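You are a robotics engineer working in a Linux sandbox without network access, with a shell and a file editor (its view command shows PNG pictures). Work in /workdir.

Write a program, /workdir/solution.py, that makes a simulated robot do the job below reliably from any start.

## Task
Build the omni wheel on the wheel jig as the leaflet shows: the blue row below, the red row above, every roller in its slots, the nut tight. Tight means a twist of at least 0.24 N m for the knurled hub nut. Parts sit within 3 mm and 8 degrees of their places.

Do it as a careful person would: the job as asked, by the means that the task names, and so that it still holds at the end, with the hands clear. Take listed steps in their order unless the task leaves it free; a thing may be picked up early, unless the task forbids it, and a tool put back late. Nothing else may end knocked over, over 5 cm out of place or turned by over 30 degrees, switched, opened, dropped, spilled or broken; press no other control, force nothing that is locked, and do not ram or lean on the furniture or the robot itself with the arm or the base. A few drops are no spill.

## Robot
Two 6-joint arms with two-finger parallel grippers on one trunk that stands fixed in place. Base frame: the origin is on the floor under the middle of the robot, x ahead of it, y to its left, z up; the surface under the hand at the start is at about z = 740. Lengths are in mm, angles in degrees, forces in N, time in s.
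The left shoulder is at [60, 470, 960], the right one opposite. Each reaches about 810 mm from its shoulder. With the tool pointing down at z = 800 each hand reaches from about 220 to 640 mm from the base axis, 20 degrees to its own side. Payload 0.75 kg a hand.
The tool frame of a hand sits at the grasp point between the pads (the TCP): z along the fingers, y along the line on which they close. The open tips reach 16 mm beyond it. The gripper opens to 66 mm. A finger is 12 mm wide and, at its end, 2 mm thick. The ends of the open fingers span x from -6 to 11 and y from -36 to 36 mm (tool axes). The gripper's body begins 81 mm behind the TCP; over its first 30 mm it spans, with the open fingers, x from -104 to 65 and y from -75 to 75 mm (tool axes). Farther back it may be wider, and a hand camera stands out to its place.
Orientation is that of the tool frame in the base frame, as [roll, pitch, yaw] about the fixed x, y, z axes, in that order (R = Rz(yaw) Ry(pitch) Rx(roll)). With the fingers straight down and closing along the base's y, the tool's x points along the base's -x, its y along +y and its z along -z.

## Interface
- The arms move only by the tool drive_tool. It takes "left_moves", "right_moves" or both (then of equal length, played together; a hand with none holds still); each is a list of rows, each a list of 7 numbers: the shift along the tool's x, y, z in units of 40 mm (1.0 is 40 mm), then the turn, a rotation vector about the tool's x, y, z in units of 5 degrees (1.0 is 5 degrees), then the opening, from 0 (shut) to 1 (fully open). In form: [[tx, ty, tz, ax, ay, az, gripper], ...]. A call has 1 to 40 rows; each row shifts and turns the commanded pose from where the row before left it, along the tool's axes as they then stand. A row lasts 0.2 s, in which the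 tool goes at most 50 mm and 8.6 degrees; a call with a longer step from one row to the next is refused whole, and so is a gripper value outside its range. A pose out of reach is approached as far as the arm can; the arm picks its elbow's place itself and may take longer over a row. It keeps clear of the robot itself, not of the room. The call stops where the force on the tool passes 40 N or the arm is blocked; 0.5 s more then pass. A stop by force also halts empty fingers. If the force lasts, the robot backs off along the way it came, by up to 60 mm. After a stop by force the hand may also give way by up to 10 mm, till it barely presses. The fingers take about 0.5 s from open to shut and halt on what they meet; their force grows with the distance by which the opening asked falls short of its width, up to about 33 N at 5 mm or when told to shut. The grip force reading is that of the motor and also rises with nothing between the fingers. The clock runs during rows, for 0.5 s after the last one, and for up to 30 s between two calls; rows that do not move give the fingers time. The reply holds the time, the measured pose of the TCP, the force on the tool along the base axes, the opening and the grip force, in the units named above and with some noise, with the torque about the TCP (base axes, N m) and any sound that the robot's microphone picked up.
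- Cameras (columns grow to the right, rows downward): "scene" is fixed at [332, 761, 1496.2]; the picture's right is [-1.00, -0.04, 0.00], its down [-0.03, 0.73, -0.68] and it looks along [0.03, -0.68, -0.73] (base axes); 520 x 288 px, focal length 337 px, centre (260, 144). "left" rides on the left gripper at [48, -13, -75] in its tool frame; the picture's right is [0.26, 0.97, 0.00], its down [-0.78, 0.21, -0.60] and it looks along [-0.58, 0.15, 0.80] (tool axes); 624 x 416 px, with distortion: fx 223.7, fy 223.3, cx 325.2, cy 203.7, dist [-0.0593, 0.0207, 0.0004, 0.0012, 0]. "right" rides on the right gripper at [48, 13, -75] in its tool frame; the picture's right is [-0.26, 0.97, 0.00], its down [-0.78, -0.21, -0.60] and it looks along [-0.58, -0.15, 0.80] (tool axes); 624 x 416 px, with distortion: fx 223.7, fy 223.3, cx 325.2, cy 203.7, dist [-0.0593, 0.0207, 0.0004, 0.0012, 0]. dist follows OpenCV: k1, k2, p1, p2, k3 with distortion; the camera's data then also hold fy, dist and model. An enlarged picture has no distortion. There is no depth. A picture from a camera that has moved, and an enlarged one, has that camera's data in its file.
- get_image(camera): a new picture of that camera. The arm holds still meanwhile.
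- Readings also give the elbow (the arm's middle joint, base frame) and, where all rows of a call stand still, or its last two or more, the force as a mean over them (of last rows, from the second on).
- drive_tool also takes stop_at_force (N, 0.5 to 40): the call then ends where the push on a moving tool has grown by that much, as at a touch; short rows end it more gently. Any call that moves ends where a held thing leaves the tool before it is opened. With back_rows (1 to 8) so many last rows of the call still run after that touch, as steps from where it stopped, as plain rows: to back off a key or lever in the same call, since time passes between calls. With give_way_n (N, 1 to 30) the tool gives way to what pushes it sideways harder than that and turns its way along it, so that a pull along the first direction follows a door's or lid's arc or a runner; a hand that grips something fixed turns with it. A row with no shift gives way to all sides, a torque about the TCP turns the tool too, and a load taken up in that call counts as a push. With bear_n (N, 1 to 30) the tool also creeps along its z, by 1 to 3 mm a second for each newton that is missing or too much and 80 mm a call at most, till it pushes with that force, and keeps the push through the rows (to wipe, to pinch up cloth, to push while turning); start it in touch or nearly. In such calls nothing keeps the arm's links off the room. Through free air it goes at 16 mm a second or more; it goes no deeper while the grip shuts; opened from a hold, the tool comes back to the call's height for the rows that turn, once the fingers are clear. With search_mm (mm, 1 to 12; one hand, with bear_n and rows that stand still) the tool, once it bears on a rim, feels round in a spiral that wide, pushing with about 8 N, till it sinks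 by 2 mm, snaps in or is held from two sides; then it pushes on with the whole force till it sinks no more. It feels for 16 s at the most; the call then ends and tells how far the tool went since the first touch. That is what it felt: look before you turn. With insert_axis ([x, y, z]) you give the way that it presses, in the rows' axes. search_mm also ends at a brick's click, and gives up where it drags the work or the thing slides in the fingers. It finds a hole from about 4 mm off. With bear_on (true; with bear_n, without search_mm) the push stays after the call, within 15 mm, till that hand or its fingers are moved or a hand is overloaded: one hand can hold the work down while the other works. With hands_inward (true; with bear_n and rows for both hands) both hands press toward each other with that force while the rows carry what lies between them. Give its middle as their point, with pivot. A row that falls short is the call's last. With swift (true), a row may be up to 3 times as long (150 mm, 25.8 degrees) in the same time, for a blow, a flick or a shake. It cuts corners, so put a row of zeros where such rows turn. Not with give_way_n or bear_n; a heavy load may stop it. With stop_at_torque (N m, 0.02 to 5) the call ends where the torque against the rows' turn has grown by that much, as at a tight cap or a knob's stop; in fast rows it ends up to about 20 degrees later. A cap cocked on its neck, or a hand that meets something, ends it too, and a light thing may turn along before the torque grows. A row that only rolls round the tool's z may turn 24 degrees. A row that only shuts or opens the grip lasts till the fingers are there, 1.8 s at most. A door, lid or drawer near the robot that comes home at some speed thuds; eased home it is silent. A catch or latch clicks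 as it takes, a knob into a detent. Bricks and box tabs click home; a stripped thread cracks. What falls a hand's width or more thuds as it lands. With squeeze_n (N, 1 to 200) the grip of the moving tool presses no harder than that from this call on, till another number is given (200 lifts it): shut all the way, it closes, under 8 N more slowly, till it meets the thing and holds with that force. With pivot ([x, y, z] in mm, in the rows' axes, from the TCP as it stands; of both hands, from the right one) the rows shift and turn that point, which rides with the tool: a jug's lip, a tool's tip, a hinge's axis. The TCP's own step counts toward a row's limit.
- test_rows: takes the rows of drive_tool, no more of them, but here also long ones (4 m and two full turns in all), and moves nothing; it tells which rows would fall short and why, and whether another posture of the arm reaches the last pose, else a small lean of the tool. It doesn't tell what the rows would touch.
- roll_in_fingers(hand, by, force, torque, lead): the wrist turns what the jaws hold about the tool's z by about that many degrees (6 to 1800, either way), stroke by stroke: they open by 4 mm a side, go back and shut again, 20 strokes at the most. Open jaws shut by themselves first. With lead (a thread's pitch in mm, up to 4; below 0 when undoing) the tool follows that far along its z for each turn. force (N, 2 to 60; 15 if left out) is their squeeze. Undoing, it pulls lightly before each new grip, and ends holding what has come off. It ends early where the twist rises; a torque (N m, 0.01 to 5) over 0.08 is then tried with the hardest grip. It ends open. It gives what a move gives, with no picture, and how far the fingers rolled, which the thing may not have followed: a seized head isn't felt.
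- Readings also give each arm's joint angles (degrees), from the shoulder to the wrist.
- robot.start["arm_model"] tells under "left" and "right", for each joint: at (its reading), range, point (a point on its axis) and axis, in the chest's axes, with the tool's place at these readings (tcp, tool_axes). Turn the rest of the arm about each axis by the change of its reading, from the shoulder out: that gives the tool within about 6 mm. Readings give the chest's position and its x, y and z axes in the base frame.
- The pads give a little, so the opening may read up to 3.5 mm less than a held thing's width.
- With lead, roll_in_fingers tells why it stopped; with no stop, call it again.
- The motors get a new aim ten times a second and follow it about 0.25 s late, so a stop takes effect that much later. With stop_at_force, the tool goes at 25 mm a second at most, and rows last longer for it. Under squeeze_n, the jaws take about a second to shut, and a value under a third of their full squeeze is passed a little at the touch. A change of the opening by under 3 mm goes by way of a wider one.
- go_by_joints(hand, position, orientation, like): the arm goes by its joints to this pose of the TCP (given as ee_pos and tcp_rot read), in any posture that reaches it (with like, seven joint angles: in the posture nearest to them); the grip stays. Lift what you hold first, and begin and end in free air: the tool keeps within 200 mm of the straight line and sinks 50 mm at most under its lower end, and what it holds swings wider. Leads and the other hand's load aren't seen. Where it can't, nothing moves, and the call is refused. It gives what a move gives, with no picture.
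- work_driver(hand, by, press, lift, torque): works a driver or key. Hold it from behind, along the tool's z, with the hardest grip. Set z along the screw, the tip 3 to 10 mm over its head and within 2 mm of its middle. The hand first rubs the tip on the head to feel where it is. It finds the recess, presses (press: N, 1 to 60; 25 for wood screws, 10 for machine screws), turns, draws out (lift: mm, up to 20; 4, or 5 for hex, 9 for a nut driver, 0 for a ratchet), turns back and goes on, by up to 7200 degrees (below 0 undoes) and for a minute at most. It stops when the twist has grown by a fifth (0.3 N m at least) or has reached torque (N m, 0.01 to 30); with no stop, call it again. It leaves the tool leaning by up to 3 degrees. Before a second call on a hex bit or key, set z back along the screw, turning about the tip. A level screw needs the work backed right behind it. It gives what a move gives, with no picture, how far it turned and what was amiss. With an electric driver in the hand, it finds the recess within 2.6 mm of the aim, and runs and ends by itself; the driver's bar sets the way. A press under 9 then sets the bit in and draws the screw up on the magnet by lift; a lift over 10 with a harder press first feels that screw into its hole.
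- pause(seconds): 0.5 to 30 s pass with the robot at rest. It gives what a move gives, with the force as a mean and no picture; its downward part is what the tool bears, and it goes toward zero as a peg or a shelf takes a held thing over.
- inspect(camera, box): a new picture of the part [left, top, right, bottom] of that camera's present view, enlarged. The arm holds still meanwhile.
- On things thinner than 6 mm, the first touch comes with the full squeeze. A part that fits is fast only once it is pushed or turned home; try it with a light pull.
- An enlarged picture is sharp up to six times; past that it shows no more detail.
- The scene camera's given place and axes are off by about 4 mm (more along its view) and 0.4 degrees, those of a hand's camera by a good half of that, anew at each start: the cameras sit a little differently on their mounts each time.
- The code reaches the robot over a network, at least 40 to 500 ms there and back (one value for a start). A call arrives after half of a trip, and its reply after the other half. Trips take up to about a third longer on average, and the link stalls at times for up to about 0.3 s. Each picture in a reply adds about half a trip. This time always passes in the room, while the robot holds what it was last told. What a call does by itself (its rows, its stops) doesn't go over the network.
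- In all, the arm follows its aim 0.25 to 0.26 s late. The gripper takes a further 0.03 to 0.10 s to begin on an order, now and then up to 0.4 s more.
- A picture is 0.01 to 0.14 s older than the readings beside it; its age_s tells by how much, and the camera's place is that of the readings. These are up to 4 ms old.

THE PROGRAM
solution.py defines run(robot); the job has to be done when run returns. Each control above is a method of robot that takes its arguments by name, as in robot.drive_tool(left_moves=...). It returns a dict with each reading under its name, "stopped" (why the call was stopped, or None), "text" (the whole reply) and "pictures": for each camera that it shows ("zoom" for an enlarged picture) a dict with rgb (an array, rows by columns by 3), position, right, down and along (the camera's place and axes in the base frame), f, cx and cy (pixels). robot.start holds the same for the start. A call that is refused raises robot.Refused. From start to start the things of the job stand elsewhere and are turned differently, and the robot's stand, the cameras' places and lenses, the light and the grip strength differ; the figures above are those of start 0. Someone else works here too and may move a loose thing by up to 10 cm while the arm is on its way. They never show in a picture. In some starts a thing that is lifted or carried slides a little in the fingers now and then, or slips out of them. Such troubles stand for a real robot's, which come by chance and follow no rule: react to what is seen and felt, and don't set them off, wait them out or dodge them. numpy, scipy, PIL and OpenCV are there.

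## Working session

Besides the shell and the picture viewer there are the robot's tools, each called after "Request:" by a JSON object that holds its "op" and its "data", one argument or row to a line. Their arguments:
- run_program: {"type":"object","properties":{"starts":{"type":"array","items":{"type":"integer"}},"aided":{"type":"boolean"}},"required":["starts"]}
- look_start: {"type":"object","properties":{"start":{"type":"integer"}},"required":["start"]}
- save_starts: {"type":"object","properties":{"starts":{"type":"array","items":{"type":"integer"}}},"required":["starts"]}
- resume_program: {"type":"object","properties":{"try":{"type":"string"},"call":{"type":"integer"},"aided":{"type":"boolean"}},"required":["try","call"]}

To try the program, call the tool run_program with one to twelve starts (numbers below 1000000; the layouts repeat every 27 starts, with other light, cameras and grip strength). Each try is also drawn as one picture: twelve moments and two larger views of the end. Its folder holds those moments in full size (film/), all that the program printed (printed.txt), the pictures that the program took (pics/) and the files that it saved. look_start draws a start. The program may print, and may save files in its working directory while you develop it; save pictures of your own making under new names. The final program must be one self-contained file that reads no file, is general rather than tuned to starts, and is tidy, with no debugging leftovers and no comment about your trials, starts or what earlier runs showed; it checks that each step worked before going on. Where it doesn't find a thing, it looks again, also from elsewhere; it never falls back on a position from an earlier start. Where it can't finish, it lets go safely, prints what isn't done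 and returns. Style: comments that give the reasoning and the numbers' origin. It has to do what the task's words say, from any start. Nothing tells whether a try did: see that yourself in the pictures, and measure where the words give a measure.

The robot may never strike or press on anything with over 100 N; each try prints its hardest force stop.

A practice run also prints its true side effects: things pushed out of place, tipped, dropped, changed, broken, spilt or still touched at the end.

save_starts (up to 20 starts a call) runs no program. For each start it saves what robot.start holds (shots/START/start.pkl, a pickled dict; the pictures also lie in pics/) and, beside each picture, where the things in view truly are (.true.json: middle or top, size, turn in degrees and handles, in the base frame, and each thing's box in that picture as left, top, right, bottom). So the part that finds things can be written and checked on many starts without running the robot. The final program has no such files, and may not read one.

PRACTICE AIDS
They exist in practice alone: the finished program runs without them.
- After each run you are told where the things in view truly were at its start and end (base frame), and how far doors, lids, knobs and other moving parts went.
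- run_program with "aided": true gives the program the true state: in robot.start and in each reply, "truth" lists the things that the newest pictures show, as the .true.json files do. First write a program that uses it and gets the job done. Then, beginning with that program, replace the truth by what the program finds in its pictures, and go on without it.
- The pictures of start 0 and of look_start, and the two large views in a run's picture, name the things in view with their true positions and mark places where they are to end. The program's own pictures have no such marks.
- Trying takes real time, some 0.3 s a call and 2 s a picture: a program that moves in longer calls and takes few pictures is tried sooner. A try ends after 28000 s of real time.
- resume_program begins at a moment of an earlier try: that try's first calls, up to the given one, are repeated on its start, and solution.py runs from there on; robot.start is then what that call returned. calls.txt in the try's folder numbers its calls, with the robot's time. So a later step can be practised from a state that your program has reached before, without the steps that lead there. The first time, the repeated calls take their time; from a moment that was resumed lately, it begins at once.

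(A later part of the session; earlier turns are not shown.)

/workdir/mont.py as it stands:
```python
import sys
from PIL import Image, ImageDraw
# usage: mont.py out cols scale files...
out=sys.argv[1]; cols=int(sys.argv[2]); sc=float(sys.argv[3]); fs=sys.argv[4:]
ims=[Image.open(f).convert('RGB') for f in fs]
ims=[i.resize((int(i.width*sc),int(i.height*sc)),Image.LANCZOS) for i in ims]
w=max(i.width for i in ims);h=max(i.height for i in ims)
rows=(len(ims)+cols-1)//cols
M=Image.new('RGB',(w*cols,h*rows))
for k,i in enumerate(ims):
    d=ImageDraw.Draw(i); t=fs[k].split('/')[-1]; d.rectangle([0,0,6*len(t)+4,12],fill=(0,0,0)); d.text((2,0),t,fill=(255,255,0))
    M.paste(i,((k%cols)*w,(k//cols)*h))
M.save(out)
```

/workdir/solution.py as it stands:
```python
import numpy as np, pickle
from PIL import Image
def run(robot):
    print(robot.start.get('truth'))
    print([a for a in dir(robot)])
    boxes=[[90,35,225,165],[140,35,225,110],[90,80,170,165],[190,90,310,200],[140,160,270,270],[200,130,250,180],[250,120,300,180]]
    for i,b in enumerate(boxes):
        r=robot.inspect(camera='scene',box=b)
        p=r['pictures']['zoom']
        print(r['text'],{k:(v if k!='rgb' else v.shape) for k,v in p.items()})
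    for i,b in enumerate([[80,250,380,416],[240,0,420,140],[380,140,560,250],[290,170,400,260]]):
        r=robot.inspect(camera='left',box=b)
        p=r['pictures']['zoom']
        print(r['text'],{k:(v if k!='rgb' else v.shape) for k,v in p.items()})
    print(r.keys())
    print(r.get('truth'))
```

View /tmp/m.png

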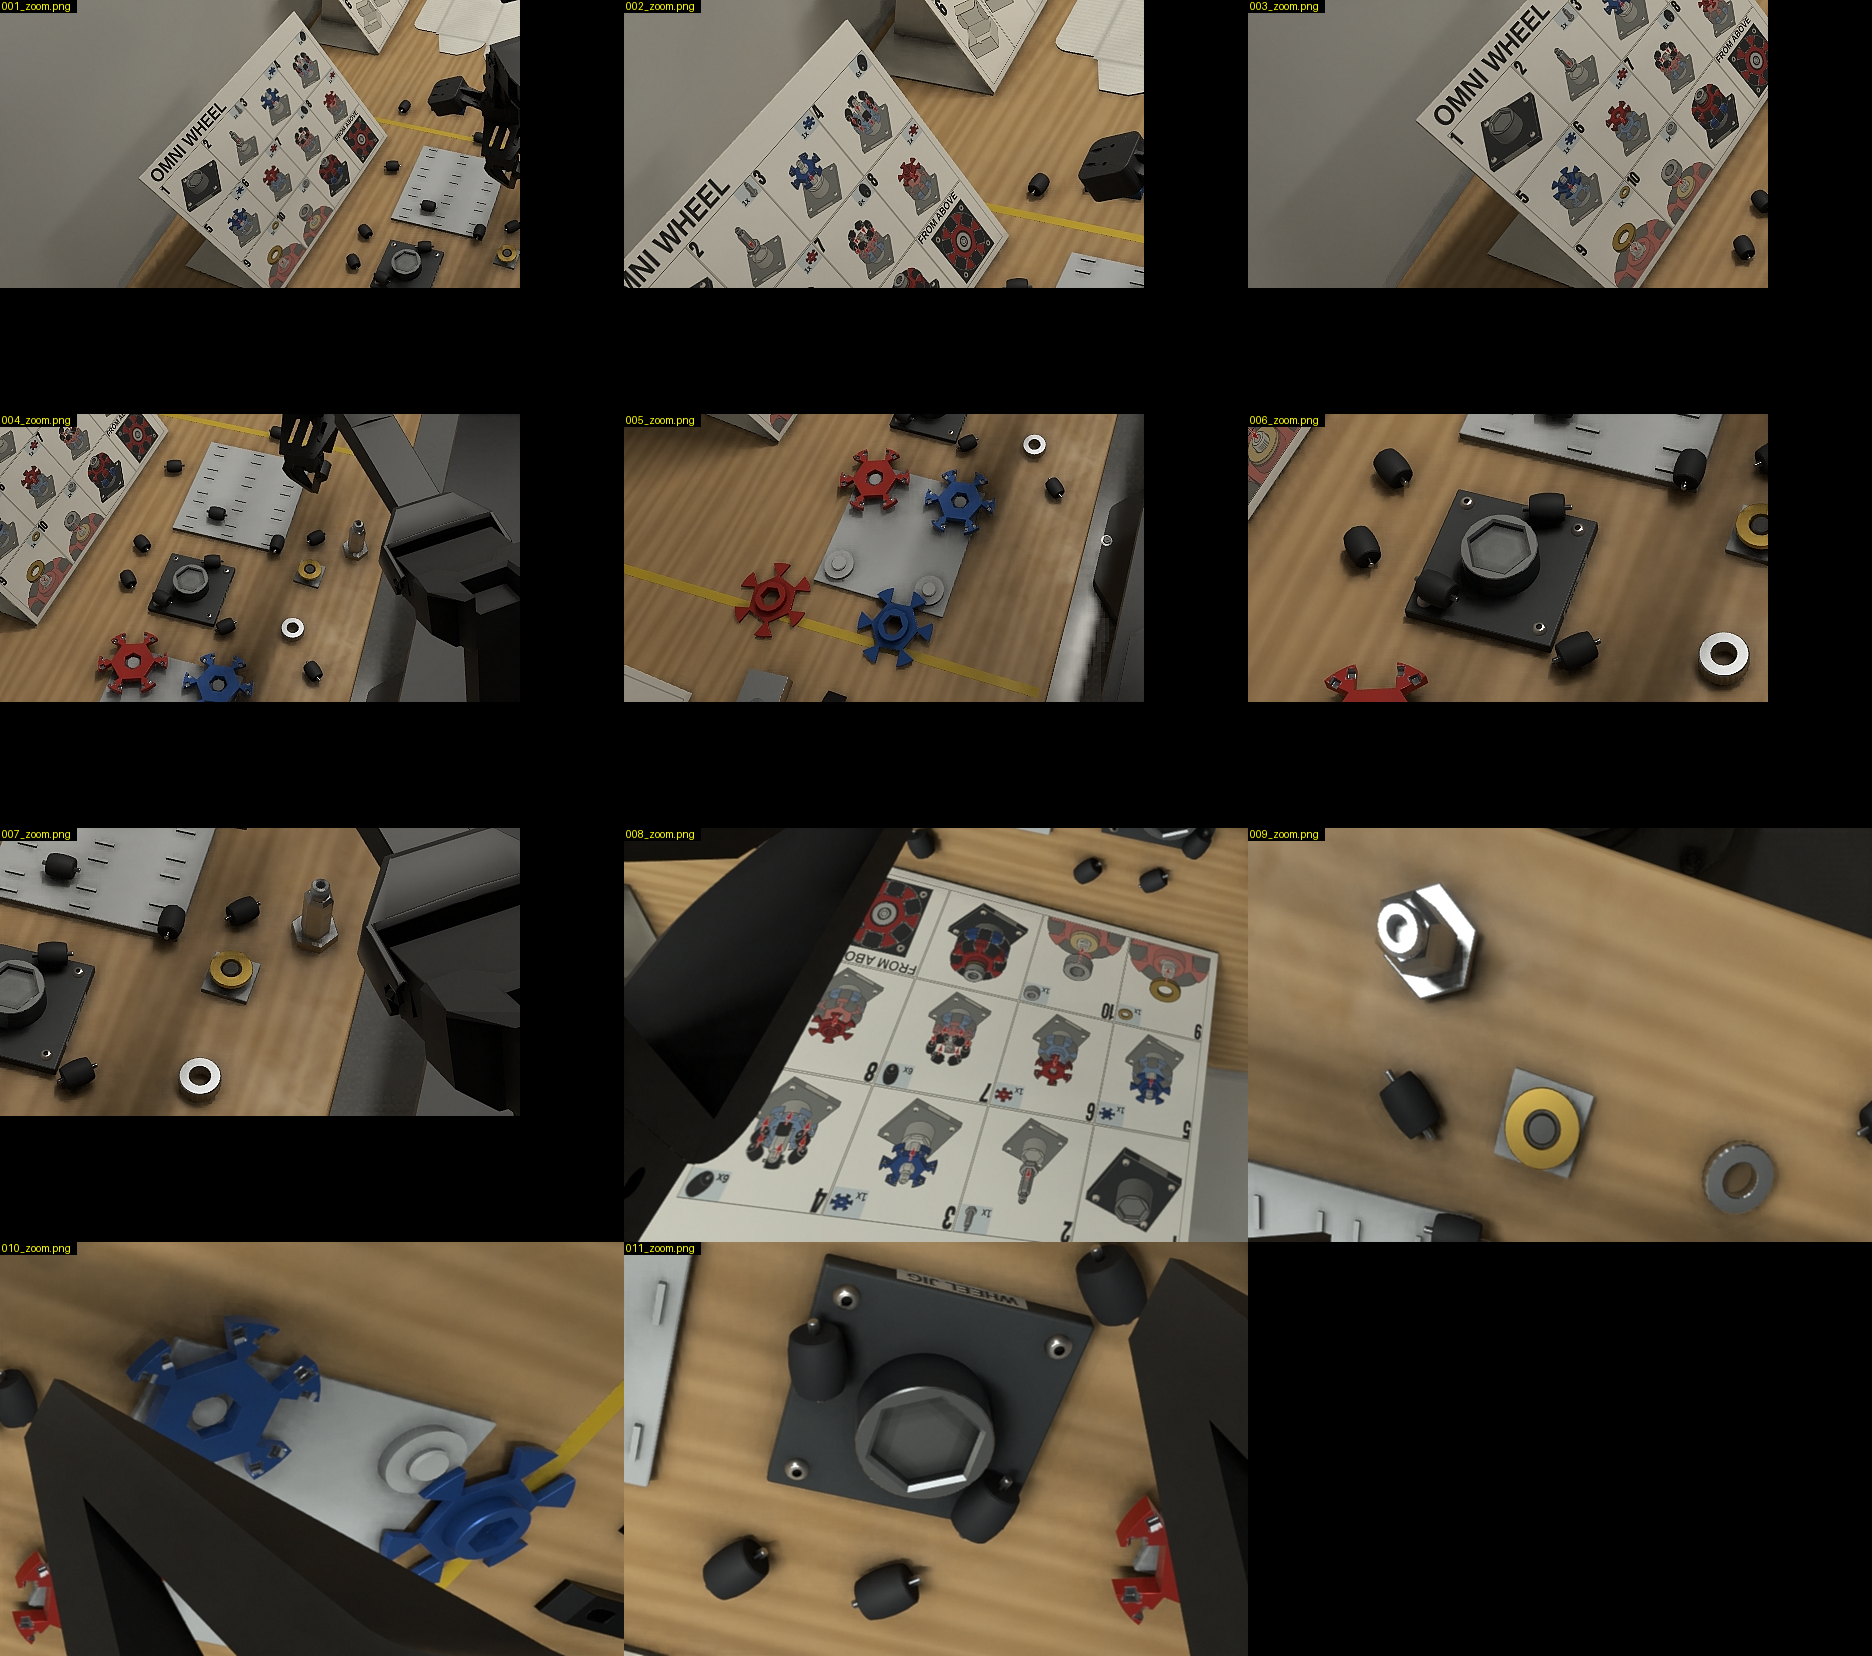

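```bash
cd /workdir; python3 - <<'EOF'
import json,pickle,numpy as np
for s in range(20):
    t=json.load(open(f'shots/{s}/pics/000_scene.true.json'))['things']
    d=pickle.load(open(f'shots/{s}/start.pkl','rb'))
    p=d['pictures']['scene']
    print(s,'cam',p['position'],p['f'],'L',d['left_ee_pos'],'R',d['right_ee_pos'],'chest',d['chest position'], d['pictures']['left']['f'],d['pictures']['left']['cx'],d['pictures']['left']['dist'][:2])
    print('   ',' | '.join(f"{x['name'][:8]} {[int(v) for v in x['centre']]} y{int(x['yaw'])} t{x['tilt']}" for x in t if 'roller' not in x['name']))
    print('   ',' '.join(f"{[int(v) for v in x['centre']]}".replace(' ','') for x in t if 'roller' in x['name']), set(tuple(x['size']) for x in t if 'roller' in x['name']))
EOF
python3 mont.py /tmp/m.png 4 0.9 $(for s in $(seq 0 19); do echo shots/$s/pics/000_scene.png; done)
```

```text
0 cam [ 332.   761.  1496.2] 337.3 L [368.1, 197.2, 1031.1] R [334.8, -707.9, 1060.8] chest [-0.2, -0.1, 960.0] 223.7 325.2 [-0.0593  0.0207]
    hexagon  [304, 281, 776] y-166 t0 | blue slo [404, 200, 758] y-85 t0 | blue cov [440, 376, 755] y-154 t9 | red slot [530, 194, 758] y-74 t0 | red cove [594, 377, 751] y30 t4
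    [335,-189,751] [325,-128,751] [591,-306,751] [647,-282,751] [442,-306,751] [531,-40,751] [616,-158,751] [445,103,751] [299,91,751] [617,-47,751] [720,-237,751] {(22.0, 35.0, 22.0)}
1 cam [ 207.9  688.4 1719.4] 288.3 L [343.9, 75.4, 1005.0] R [314.5, -159.9, 1029.7] chest [0.2, 0.1, 959.9] 223.7 325.2 [-0.0593  0.0207]
    hexagon  [289, 6, 776] y-33 t0 | blue slo [419, 289, 758] y-82 t0 | blue cov [445, 470, 754] y-84 t8 | red slot [545, 289, 758] y-71 t0 | red cove [612, 479, 748] y131 t0
    [299,230,751] [473,-194,751] [620,-73,751] [440,196,751] [608,158,751] [654,-238,751] [516,8,759] [407,39,759] [492,99,761] [612,91,751] [543,181,761] {(22.0, 35.0, 22.0)}
2 cam [ 177.   908.3 1373.3] 310.1 L [318.2, 154.0, 1047.5] R [279.9, -68.4, 960.8] chest [-0.1, 0.2, 960.1] 223.7 325.2 [-0.0593  0.0207]
    hexagon  [374, 177, 776] y-81 t0 | blue slo [389, 277, 758] y-77 t0 | blue cov [344, 453, 754] y-60 t8 | red slot [515, 287, 758] y-66 t0 | red cove [581, 445, 748] y-20 t0
    [621,18,751] [416,120,751] [320,-127,751] [309,-177,751] [294,163,751] [627,109,751] [495,28,761] [629,-203,751] [437,-204,751] [650,-114,751] [472,95,761] {(22.0, 35.0, 22.0)}
3 cam [-269.4 -669.1 2277.7] 395.6 L [351.3, 6.7, 958.7] R [357.8, -348.4, 1051.2] chest [-0.0, 0.1, 960.1] 223.7 325.2 [-0.0593  0.0207]
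    hexagon  [359, -133, 776] y-74 t0 | blue slo [436, 205, 758] y-88 t0 | blue cov [331, 323, 748] y-11 t0 | red slot [561, 191, 758] y-77 t0 | red cove [502, 381, 751] y157 t4
    [492,7,761] [640,-249,751] [600,102,751] [450,-295,751] [543,-5,761] [362,-229,751] [609,-107,751] [585,-305,751] [611,-53,751] [412,-203,759] [324,-17,751] {(22.0, 35.0, 22.0)}
4 cam [  333.6 -1175.9  1554.4] 395.6 L [344.7, 72.3, 1019.1] R [397.8, -286.5, 1062.0] chest [0.1, -0.2, 960.1] 223.7 325.2 [-0.0593  0.0207]
    hexagon  [362, 180, 776] y96 t0 | blue slo [446, 76, 758] y-84 t0 | blue cov [414, 292, 748] y176 t0 | red slot [572, 73, 758] y-73 t0 | red cove [596, 260, 754] y161 t8
    [293,-204,751] [586,-47,751] [691,-399,751] [572,-406,751] [404,-240,759] [406,-51,751] [473,-93,761] [471,-156,759] [408,-4,751] [658,-231,751] [684,-342,751] {(22.0, 35.0, 22.0)}
5 cam [ 238.3 -798.9 1424.5] 395.6 L [341.4, 88.3, 1029.8] R [412.5, -313.2, 1076.3] chest [-0.0, -0.2, 960.0] 223.7 325.2 [-0.0593  0.0207]
    hexagon  [297, 145, 776] y3 t0 | blue slo [423, 87, 758] y-80 t0 | blue cov [345, 268, 748] y-49 t0 | red slot [549, 91, 758] y-69 t0 | red cove [583, 276, 751] y75 t4
    [551,-71,761] [386,-25,751] [529,-123,751] [337,-141,751] [416,-383,751] [638,-336,751] [538,-382,751] [618,-114,751] [277,-191,751] [352,-202,751] [406,-102,751] {(22.0, 35.0, 22.0)}
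6 cam [ 384.9  762.5 1471.3] 307.7 L [351.2, 16.9, 958.6] R [336.6, -320.9, 985.0] chest [-0.2, 0.1, 959.9] 223.7 325.2 [-0.0593  0.0207]
    hexagon  [396, 37, 776] y125 t0 | blue slo [406, 132, 758] y-80 t0 | blue cov [370, 326, 751] y-142 t4 | red slot [532, 136, 758] y-69 t0 | red cove [562, 310, 755] y13 t9
    [532,-324,751] [291,-263,751] [490,-114,759] [420,-241,759] [283,109,751] [311,-156,751] [485,-68,754] [633,-311,751] [462,40,761] [489,-334,751] [551,-190,759] {(22.0, 35.0, 22.0)}
7 cam [ 388.6 -580.6 1554.9] 356.7 L [317.3, 155.3, 1046.1] R [326.0, -133.5, 1024.1] chest [0.0, 0.0, 960.0] 223.7 325.2 [-0.0593  0.0207]
    hexagon  [350, 124, 776] y-68 t0 | blue slo [467, 232, 758] y-82 t0 | blue cov [438, 438, 748] y-126 t0 | red slot [593, 232, 758] y-71 t0 | red cove [593, 358, 760] y-66 t0
    [354,-64,751] [566,-163,759] [419,-261,751] [660,88,751] [362,-131,751] [345,-193,751] [576,-257,751] [530,-106,759] [517,141,761] [642,-191,753] [500,-15,759] {(22.0, 35.0, 22.0)}
8 cam [  62.7  888.3 1802. ] 395.6 L [279.6, 71.6, 1075.1] R [308.6, -171.6, 1051.3] chest [0.1, 0.2, 960.1] 223.7 325.2 [-0.0593  0.0207]
    hexagon  [464, 41, 776] y164 t0 | blue slo [483, 245, 758] y-76 t0 | blue cov [406, 382, 754] y65 t8 | red slot [608, 258, 758] y-65 t0 | red cove [639, 423, 754] y111 t8
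    [602,67,761] [586,-268,751] [560,-174,759] [383,132,751] [601,121,761] [470,-178,761] [414,-87,751] [678,-167,751] [464,144,751] [341,-211,751] [470,-21,759] {(22.0, 35.0, 22.0)}
9 cam [ 235.2  810.2 1456.4] 310.8 L [351.3, 23.5, 998.6] R [318.3, -271.2, 1084.6] chest [-0.0, 0.1, 960.0] 223.7 325.2 [-0.0593  0.0207]
    hexagon  [311, 88, 776] y-92 t0 | blue slo [426, 209, 758] y-78 t0 | blue cov [442, 394, 754] y85 t8 | red slot [552, 217, 758] y-67 t0 | red cove [593, 370, 754] y-34 t8
    [612,59,751] [553,-309,751] [371,41,751] [480,-204,759] [662,-274,751] [436,-156,759] [619,-14,751] [320,-284,751] [312,-80,751] [429,-280,751] [616,-211,751] {(22.0, 35.0, 22.0)}
10 cam [ 309.9  890.3 1464.7] 323.4 L [462.8, 314.4, 991.0] R [282.5, -58.4, 1071.4] chest [0.1, 0.1, 959.9] 223.7 325.2 [-0.0593  0.0207]
    hexagon  [337, 35, 776] y85 t0 | blue slo [417, 282, 758] y-82 t0 | blue cov [386, 444, 755] y135 t9 | red slot [543, 282, 758] y-71 t0 | red cove [627, 425, 748] y-90 t0
    [550,168,761] [467,187,761] [614,18,751] [393,84,751] [679,-179,751] [556,-104,759] [455,-30,759] [615,175,751] [325,-90,751] [515,100,761] [554,-202,751] {(22.0, 35.0, 22.0)}
11 cam [  19.6 -956.6 2191.7] 395.6 L [332.8, 116.8, 1026.7] R [317.0, -154.9, 1046.5] chest [0.0, 0.0, 960.0] 223.7 325.2 [-0.0593  0.0207]
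    hexagon  [290, 32, 776] y-132 t0 | blue slo [422, 169, 758] y-80 t0 | blue cov [370, 359, 751] y-155 t4 | red slot [548, 174, 758] y-69 t0 | red cove [529, 370, 751] y-38 t4
    [286,-48,751] [651,-234,751] [468,-182,759] [469,61,761] [330,-154,751] [461,-66,759] [479,-295,751] [599,81,751] [543,-311,751] [375,-103,751] [612,-43,751] {(22.0, 35.0, 22.0)}
12 cam [ 188.   767.6 1491. ] 337.7 L [342.6, 82.7, 996.1] R [380.0, -258.6, 1073.4] chest [-0.0, 0.1, 959.9] 223.7 325.2 [-0.0593  0.0207]
    hexagon  [314, 180, 776] y-139 t0 | blue slo [442, 169, 758] y-76 t0 | blue cov [357, 360, 748] y-161 t0 | red slot [567, 183, 758] y-65 t0 | red cove [597, 384, 748] y-25 t0
    [391,63,751] [418,62,751] [543,-122,759] [603,54,751] [294,-304,751] [321,-105,751] [620,-278,751] [404,-313,751] [466,-300,751] [310,-195,751] [469,-152,759] {(22.0, 35.0, 22.0)}
13 cam [ 174.8  820.1 1431.4] 337.1 L [343.3, 78.7, 992.0] R [321.5, -144.3, 1001.6] chest [-0.0, 0.1, 959.7] 223.7 325.2 [-0.0593  0.0207]
    hexagon  [300, 244, 776] y80 t0 | blue slo [417, 182, 758] y-82 t0 | blue cov [405, 374, 751] y64 t4 | red slot [543, 182, 758] y-71 t0 | red cove [560, 396, 748] y-94 t0
    [509,-60,759] [289,54,751] [643,53,751] [590,-293,751] [305,152,751] [471,-282,751] [321,-151,751] [557,-156,759] [421,-18,751] [405,81,751] [592,-222,753] {(22.0, 35.0, 22.0)}
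14 cam [  -6.5  800.9 1462.4] 343.3 L [269.1, 105.7, 1060.4] R [318.8, -151.6, 1045.0] chest [0.1, 0.2, 960.0] 223.7 325.2 [-0.0593  0.0207]
    hexagon  [347, 226, 776] y-80 t0 | blue slo [405, 319, 758] y-78 t0 | blue cov [374, 478, 756] y-53 t11 | red slot [531, 328, 758] y-67 t0 | red cove [515, 526, 751] y3 t4
    [326,-130,751] [420,-51,759] [639,49,751] [629,-42,751] [301,289,751] [327,28,751] [470,50,759] [397,-156,751] [465,109,751] [432,235,751] [581,-132,751] {(22.0, 35.0, 22.0)}
15 cam [ -27.8  819.9 1431.1] 348.5 L [307.6, 283.8, 1090.8] R [352.2, -8.9, 959.0] chest [-0.1, -0.1, 960.0] 223.7 325.2 [-0.0593  0.0207]
    hexagon  [353, 166, 776] y-47 t0 | blue slo [417, 282, 758] y-82 t0 | blue cov [372, 467, 751] y-127 t4 | red slot [543, 282, 758] y-71 t0 | red cove [631, 438, 748] y-155 t0
    [359,-24,751] [297,285,751] [287,-51,751] [562,9,759] [622,-77,751] [616,118,751] [381,-153,751] [292,-105,751] [582,-200,751] [308,50,751] [411,171,751] {(22.0, 35.0, 22.0)}
16 cam [  84.9 1164.8 1787.9] 395.6 L [399.7, 306.9, 1075.6] R [351.8, -15.9, 958.9] chest [-0.1, -0.2, 959.9] 223.7 325.2 [-0.0593  0.0207]
    hexagon  [386, 233, 776] y144 t0 | blue slo [364, 404, 758] y-103 t0 | blue cov [452, 543, 755] y88 t9 | red slot [482, 360, 758] y-92 t0 | red cove [595, 490, 751] y23 t4
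    [517,-163,751] [319,34,751] [600,145,751] [367,-131,751] [651,-167,751] [287,134,751] [602,218,751] [447,259,751] [292,262,751] [558,129,751] [615,34,759] {(22.0, 35.0, 22.0)}
17 cam [  54.7 1127.5 1626. ] 395.6 L [362.4, 207.5, 1015.6] R [319.0, -151.9, 1047.6] chest [0.0, -0.3, 960.1] 223.7 325.2 [-0.0593  0.0207]
    hexagon  [347, 326, 776] y21 t0 | blue slo [461, 246, 758] y-87 t0 | blue cov [472, 372, 760] y-106 t0 | red slot [587, 236, 758] y-76 t0 | red cove [641, 436, 748] y-2 t0
    [599,55,761] [677,-150,751] [417,-99,751] [362,229,751] [457,157,751] [456,-28,759] [513,-76,759] [332,42,751] [349,-173,751] [658,60,751] [649,-267,751] {(22.0, 35.0, 22.0)}
18 cam [ 152.4 1119.3 1768.6] 395.6 L [263.0, 120.4, 1074.2] R [263.2, -119.9, 1090.9] chest [-0.0, -0.1, 959.9] 223.7 325.2 [-0.0593  0.0207]
    hexagon  [315, 169, 776] y146 t0 | blue slo [443, 266, 758] y-76 t0 | blue cov [371, 391, 755] y-164 t9 | red slot [568, 280, 758] y-65 t0 | red cove [580, 484, 748] y102 t0
    [281,235,751] [512,27,759] [445,34,759] [354,-189,751] [408,105,751] [425,-75,761] [617,-44,751] [352,28,751] [670,-190,751] [323,-141,751] [292,-85,751] {(22.0, 35.0, 22.0)}
19 cam [ 168.7  918.8 1398.8] 376.2 L [396.4, 213.6, 1002.5] R [341.2, -85.8, 982.6] chest [0.0, 0.1, 959.9] 223.7 325.2 [-0.0593  0.0207]
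    hexagon  [355, 164, 776] y-96 t0 | blue slo [402, 282, 758] y-85 t0 | blue cov [372, 453, 755] y88 t9 | red slot [528, 275, 758] y-74 t0 | red cove [526, 499, 748] y-93 t0
    [611,20,751] [296,16,751] [457,-111,759] [409,88,751] [608,-182,751] [549,59,751] [554,182,761] [349,21,751] [320,-75,751] [537,-76,759] [626,54,751] {(22.0, 35.0, 22.0)}
```

View /tmp/m.png

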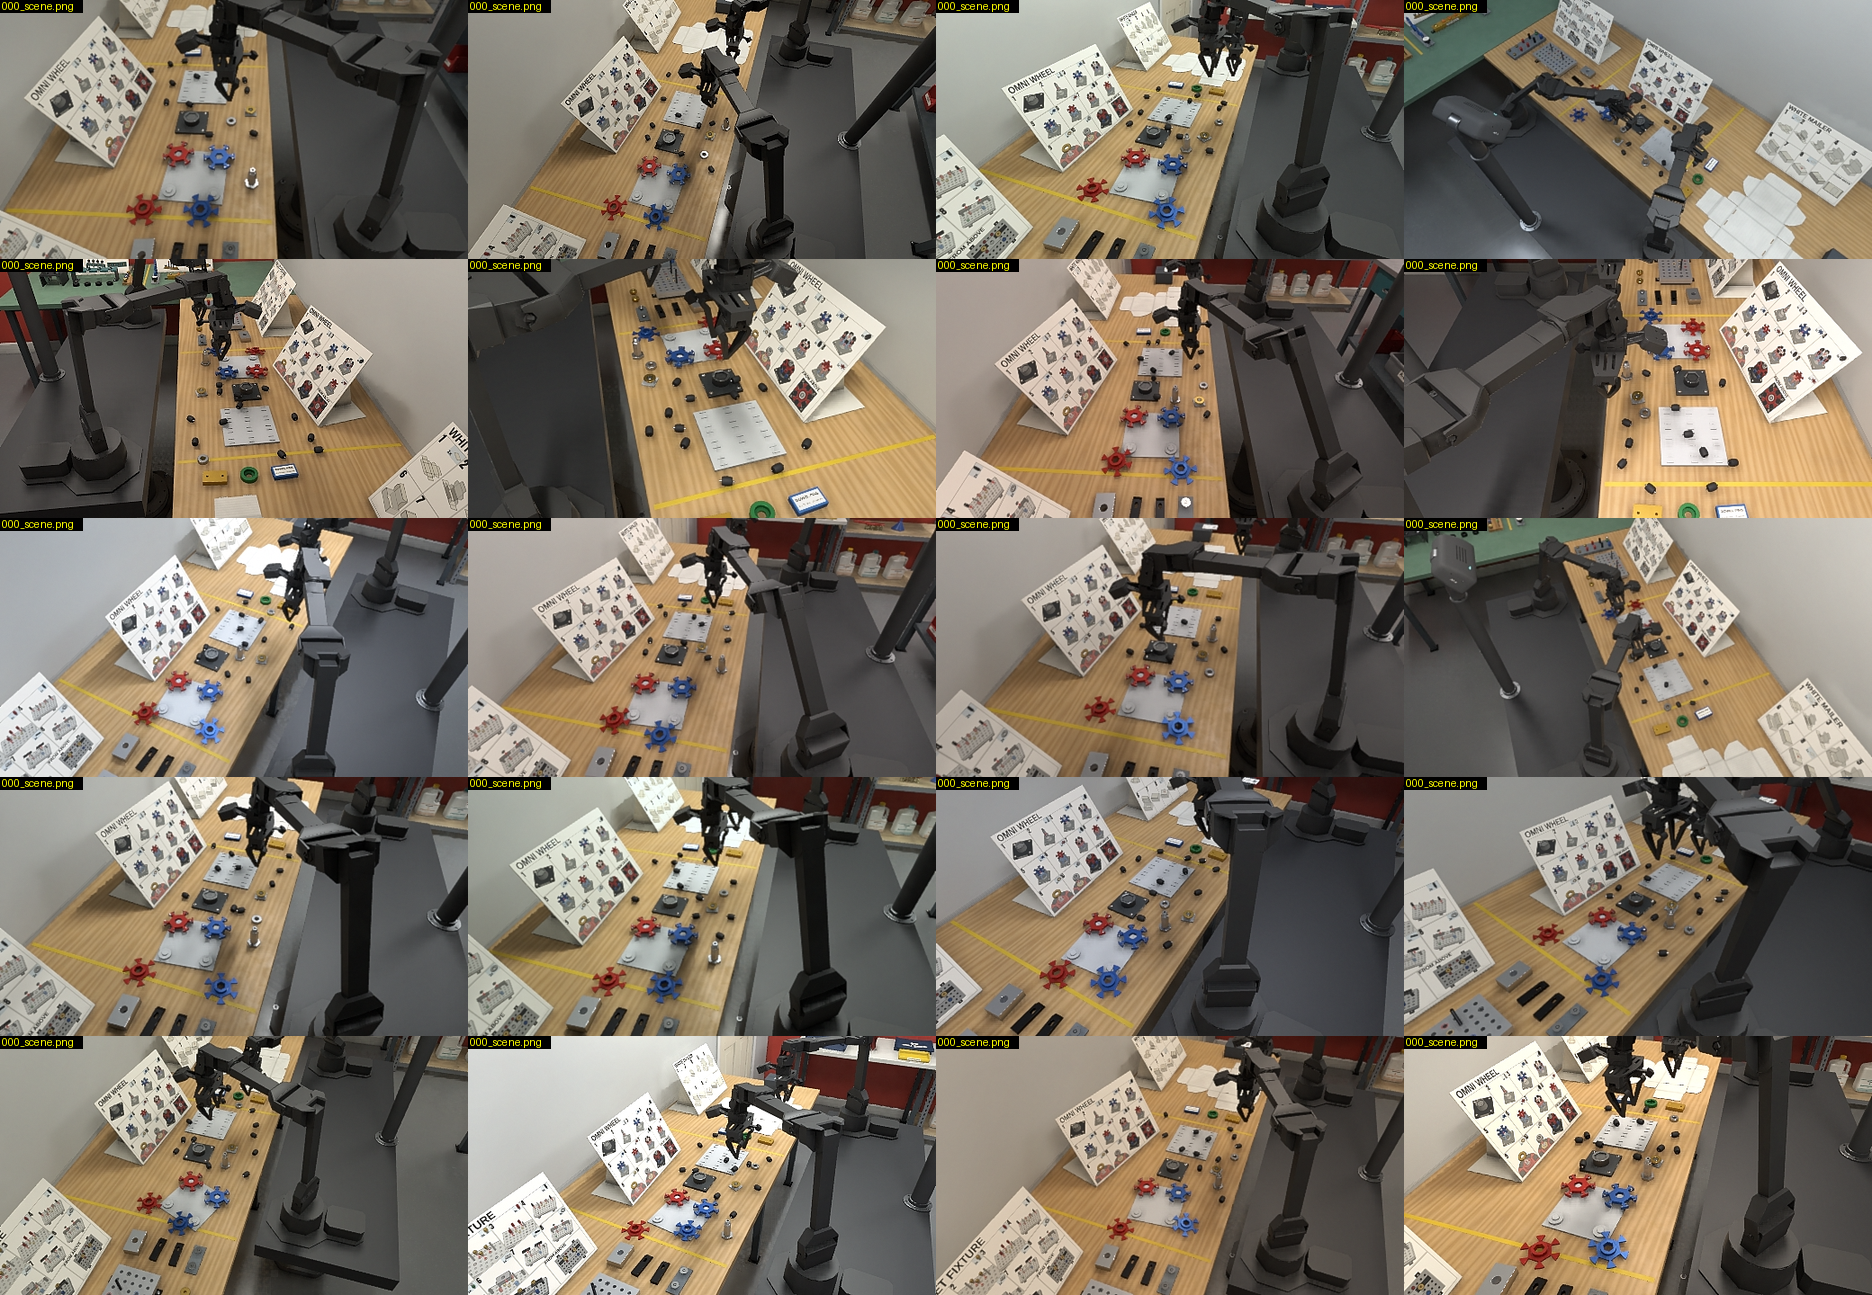

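```bash
cd /workdir; mkdir -p dev; cat > dev/base0.py <<'EOF'
import numpy as np, pickle, time, os
from scipy.spatial.transform import Rotation as Rot
def pose_of(r,side):
    return np.array(r[side+'_ee_pos'],float), Rot.from_euler('xyz',r[side+'_tcp_rot'],degrees=True).as_matrix()
DOWN=np.diag([-1.,1,-1])
def Rz(a): return Rot.from_euler('z',a,degrees=True).as_matrix()
def Ry(a): return Rot.from_euler('y',a,degrees=True).as_matrix()
def Rx(a): return Rot.from_euler('x',a,degrees=True).as_matrix()
class Arm:
    def __init__(s,robot,side):
        s.robot=robot;s.side=side;s.r=robot.start
        s.cp,s.cR=pose_of(robot.start,side); s.g=1.0
    def rows(s,p,R,step=30,turn=6,g=None):
        if g is not None: s.g=g
        rv=Rot.from_matrix(s.cR.T@R).as_rotvec(degrees=True)
        n=int(max(1,np.ceil(np.linalg.norm(p-s.cp)/step),np.ceil(np.linalg.norm(rv)/turn)))
        out=[];Rk=s.cR
        for k in range(n):
            out.append([*map(float,Rk.T@(p-s.cp)/n/40),*map(float,rv/n/5),s.g])
            Rk=Rk@Rot.from_rotvec(rv/n,degrees=True).as_matrix()
        return out
    def go(s,p,R=None,step=30,turn=6,g=None,quiet=False,**kw):
        p=np.array(p,float); R=s.cR if R is None else R
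        t=time.time()
        rows=s.rows(p,R,step,turn,g)
        s.r=s.robot.drive_tool(**{s.side+'_moves':rows},**kw)
        s.cp,s.cR=p,R
        if not quiet: s.show('n=%d real %.2f'%(len(rows),time.time()-t))
        return s.r
    def show(s,tag=''):
        mp,mR=pose_of(s.r,s.side)
        print(s.side[0],'t%.1f'%s.r['time'],'cmd',np.round(s.cp,1),'err',np.round(mp-s.cp,1),'rot',np.round(Rot.from_matrix(mR@s.cR.T).as_rotvec(degrees=True),1),'F',s.r[s.side+'_wrist_force'],'T',s.r[s.side+'_ft_torque'],'q',s.r[s.side+'_joint angles'],s.r['stopped'],tag)
EOF
cat dev/base0.py > solution.py; cat >> solution.py <<'EOF'
def run(robot):
    L=Arm(robot,'left')
    r=L.go([400,289,900],DOWN)
    print(r['text'], r['pictures'].keys())
    for i in range(3):
        L.r=robot.pause(seconds=0.5); L.show('pause')
    L.go([400,289,900],DOWN)
    for ax in range(3):
        for sg in [1]*8+[-1]*10:
            L.go(L.cp+sg*np.eye(3)[ax]*1.0)
    L.go([405,289,830],DOWN)
    t=time.time();r=robot.get_image(camera='left');print(time.time()-t, r['text'])
    t=time.time();r=robot.inspect(camera='left',box=[200,40,450,210]);print(time.time()-t)
    # camera looking straight down
    Rc=np.array([[0.26,0.97,0],[-0.78,0.21,-0.6],[-0.58,0.15,0.8]]).T
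    R=Rz(-25)@Ry(36.7)@DOWN@Rz(15)
    for tgt in ([419,289],[445,470]):
        cam=np.array([tgt[0],tgt[1],763+150.])
        L.go(cam-R@np.array([48,-13,-75.])+[0,0,40],R)
        L.go(cam-R@np.array([48,-13,-75.])+[0,0,8],R)
        robot.get_image(camera='left')
        robot.inspect(camera='left',box=[200,120,450,290])
        robot.inspect(camera='left',box=[273,120,377,190])
EOF
```

```text
(no output)
```

Request:
{"op": "run_program", "data": {
  "starts": [1]
}}

```text
start 1: the program ran to its end; ended at 67 s after 72 calls; force stops 0; side effects: none; picture: runs/004_start1/film.png
truly, at the start (base frame, mm): hexagon hub middle [289.0, 6.0, 776.0], turned -33.0 degrees; blue slotted disc middle [419.0, 289.0, 758.0], turned -82.0 degrees; blue cover disc middle [445.0, 470.0, 754.0], turned -84.0 degrees; rubber roller middle [299.0, 230.0, 751.0], turned 46.0 degrees; rubber roller middle [473.0, -194.0, 751.0], turned -96.0 degrees; rubber roller middle [620.0, -73.0, 751.0], turned 111.0 degrees; rubber roller middle [440.0, 196.0, 751.0], turned -47.0 degrees; rubber roller middle [608.0, 158.0, 751.0], turned 44.0 degrees; rubber roller middle [654.0, -238.0, 751.0], turned -8.0 degrees; red slotted disc middle [545.0, 289.0, 758.0], turned -71.0 degrees; red cover disc middle [612.0, 479.0, 748.0], turned 131.0 degrees; rubber roller middle [516.0, 8.0, 759.0], turned -90.0 degrees; rubber roller middle [407.0, 39.0, 759.0], turned -179.0 degrees; rubber roller middle [492.0, 99.0, 761.0], turned 109.0 degrees; rubber roller middle [612.0, 91.0, 751.0], turned -126.0 degrees; rubber roller middle [543.0, 181.0, 761.0], turned 76.0 degrees
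truly, at the end (base frame, mm): hexagon hub middle [289.0, 6.0, 776.0], turned -33.0 degrees; blue slotted disc middle [419.0, 289.0, 758.0], turned -82.0 degrees; blue cover disc middle [445.0, 470.0, 754.0], turned -84.0 degrees; rubber roller middle [299.0, 230.0, 751.0], turned 46.0 degrees; rubber roller middle [473.0, -194.0, 751.0], turned -96.0 degrees; rubber roller middle [620.0, -73.0, 751.0], turned 111.0 degrees; rubber roller middle [440.0, 196.0, 751.0], turned -47.0 degrees; rubber roller middle [608.0, 158.0, 751.0], turned 44.0 degrees; rubber roller middle [654.0, -238.0, 751.0], turned -8.0 degrees; red slotted disc middle [545.0, 289.0, 758.0], turned -71.0 degrees; red cover disc middle [612.0, 479.0, 748.0], turned 131.0 degrees; rubber roller middle [516.0, 8.0, 759.0], turned -90.0 degrees; rubber roller middle [407.0, 39.0, 759.0], turned -179.0 degrees; rubber roller middle [492.0, 99.0, 761.0], turned 109.0 degrees; rubber roller middle [612.0, 91.0, 751.0], turned -126.0 degrees; rubber roller middle [543.0, 181.0, 761.0], turned 76.0 degrees
 t49.4 cmd [398. 287. 906.] err [-1.3 -0.6 -2.7] rot [-0.1  0.7 -0.1] F [1.4, -0.4, -2.2] T [0.06, 0.2, -0.02] q [28.4, 11.8, 0.0, 105.7, 0.5, 63.1, 27.9] None n=1 real 0.43
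l t50.3 cmd [398. 287. 905.] err [-0.8 -0.9 -1.6] rot [-0.2  0.5 -0.1] F [2.6, -1.6, 0.0] T [0.1, 0.18, -0.01] q [28.4, 11.8, 0.0, 105.7, 0.5, 62.9, 28.0] None n=1 real 0.62
l t51.3 cmd [398. 287. 904.] err [-0.2 -1.1 -0.5] rot [-0.3  0.4 -0.1] F [3.7, -2.3, 0.5] T [0.1, 0.16, -0.02] q [28.4, 11.7, 0.0, 105.7, 0.5, 62.7, 27.9] None n=1 real 0.50
l t52.2 cmd [398. 287. 903.] err [ 0.3 -1.4  0.4] rot [-0.4  0.2 -0.1] F [3.5, -0.9, 1.7] T [0.09, 0.19, -0.02] q [28.4, 11.7, 0.0, 105.8, 0.5, 62.5, 28.0] None n=1 real 0.49
l t53.1 cmd [398. 287. 902.] err [ 1.  -1.5  1.2] rot [-0.4  0.  -0.2] F [3.5, -1.6, 1.4] T [0.08, 0.21, -0.02] q [28.4, 11.7, 0.0, 105.8, 0.5, 62.3, 28.0] None n=1 real 0.46
l t54.0 cmd [398. 287. 901.] err [ 0.8 -1.5  2.1] rot [-0.4  0.1 -0.2] F [3.6, -1.7, 2.0] T [0.07, 0.17, -0.01] q [28.4, 11.7, 0.0, 105.8, 0.5, 62.3, 28.0] None n=1 real 0.51
l t54.9 cmd [398. 287. 900.] err [ 1.3 -1.7  3. ] rot [-0.5 -0.1 -0.2] F [2.6, -1.5, 1.9] T [0.08, 0.17, -0.04] q [28.4, 11.7, 0.0, 105.8, 0.5, 62.2, 28.0] None n=1 real 0.50
l t55.8 cmd [398. 287. 899.] err [ 1.2 -1.7  3.9] rot [-0.5 -0.1 -0.2] F [2.4, -0.6, 1.7] T [0.1, 0.18, 0.01] q [28.4, 11.7, 0.0, 105.9, 0.5, 62.1, 28.0] None n=1 real 0.66
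l t56.8 cmd [398. 287. 898.] err [ 1.5 -1.9  4.8] rot [-0.6 -0.2 -0.2] F [1.8, -1.0, 2.6] T [0.09, 0.17, 0.0] q [28.4, 11.7, 0.0, 105.9, 0.5, 62.0, 28.0] None n=1 real 0.55
l t58.1 cmd [405. 289. 830.] err [ 0.3 -3.   5.2] rot [-0.6 -0.4 -0.1] F [0.9, -0.2, 3.7] T [0.1, 0.14, -0.04] q [27.9, 19.3, 0.0, 109.5, 0.5, 50.5, 27.5] None n=3 real 0.61
0.7379982471466064 taken
0.6048679351806641
l t61.2 cmd [414.6 291.2 863.1] err [-1.2 -1.1  1.2] rot [-0.7 -0.1  0.3] F [-9.6, 5.0, 0.4] T [-0.11, -0.1, 0.05] q [26.3, 40.8, 0.0, 73.4, 1.4, 102.1, -13.8] None n=9 real 1.39
l t62.3 cmd [414.6 291.2 831.1] err [ 2.1 -3.4  4.3] rot [-0.8 -0.5  0.1] F [1.0, -0.5, 3.2] T [0.04, 0.18, 0.01] q [26.4, 44.0, 0.0, 73.2, 1.4, 98.8, -13.9] None n=2 real 0.71
l t65.3 cmd [440.6 472.2 863.1] err [-2.  -3.2 -9.7] rot [-0.8  1.1  0.4] F [9.1, -1.4, -5.1] T [-0.06, -0.02, 0.03] q [5.7, 38.0, 0.0, 81.5, -10.6, 96.5, -32.2] None n=7 real 0.86
l t66.5 cmd [440.6 472.2 831.1] err [ 2.4 -3.2  2.6] rot [-1.1 -0.4 -0.1] F [0.6, 0.0, 2.6] T [0.01, 0.19, 0.06] q [5.7, 39.6, 0.0, 82.1, -10.6, 92.8, -32.0] None n=2 real 0.57
```

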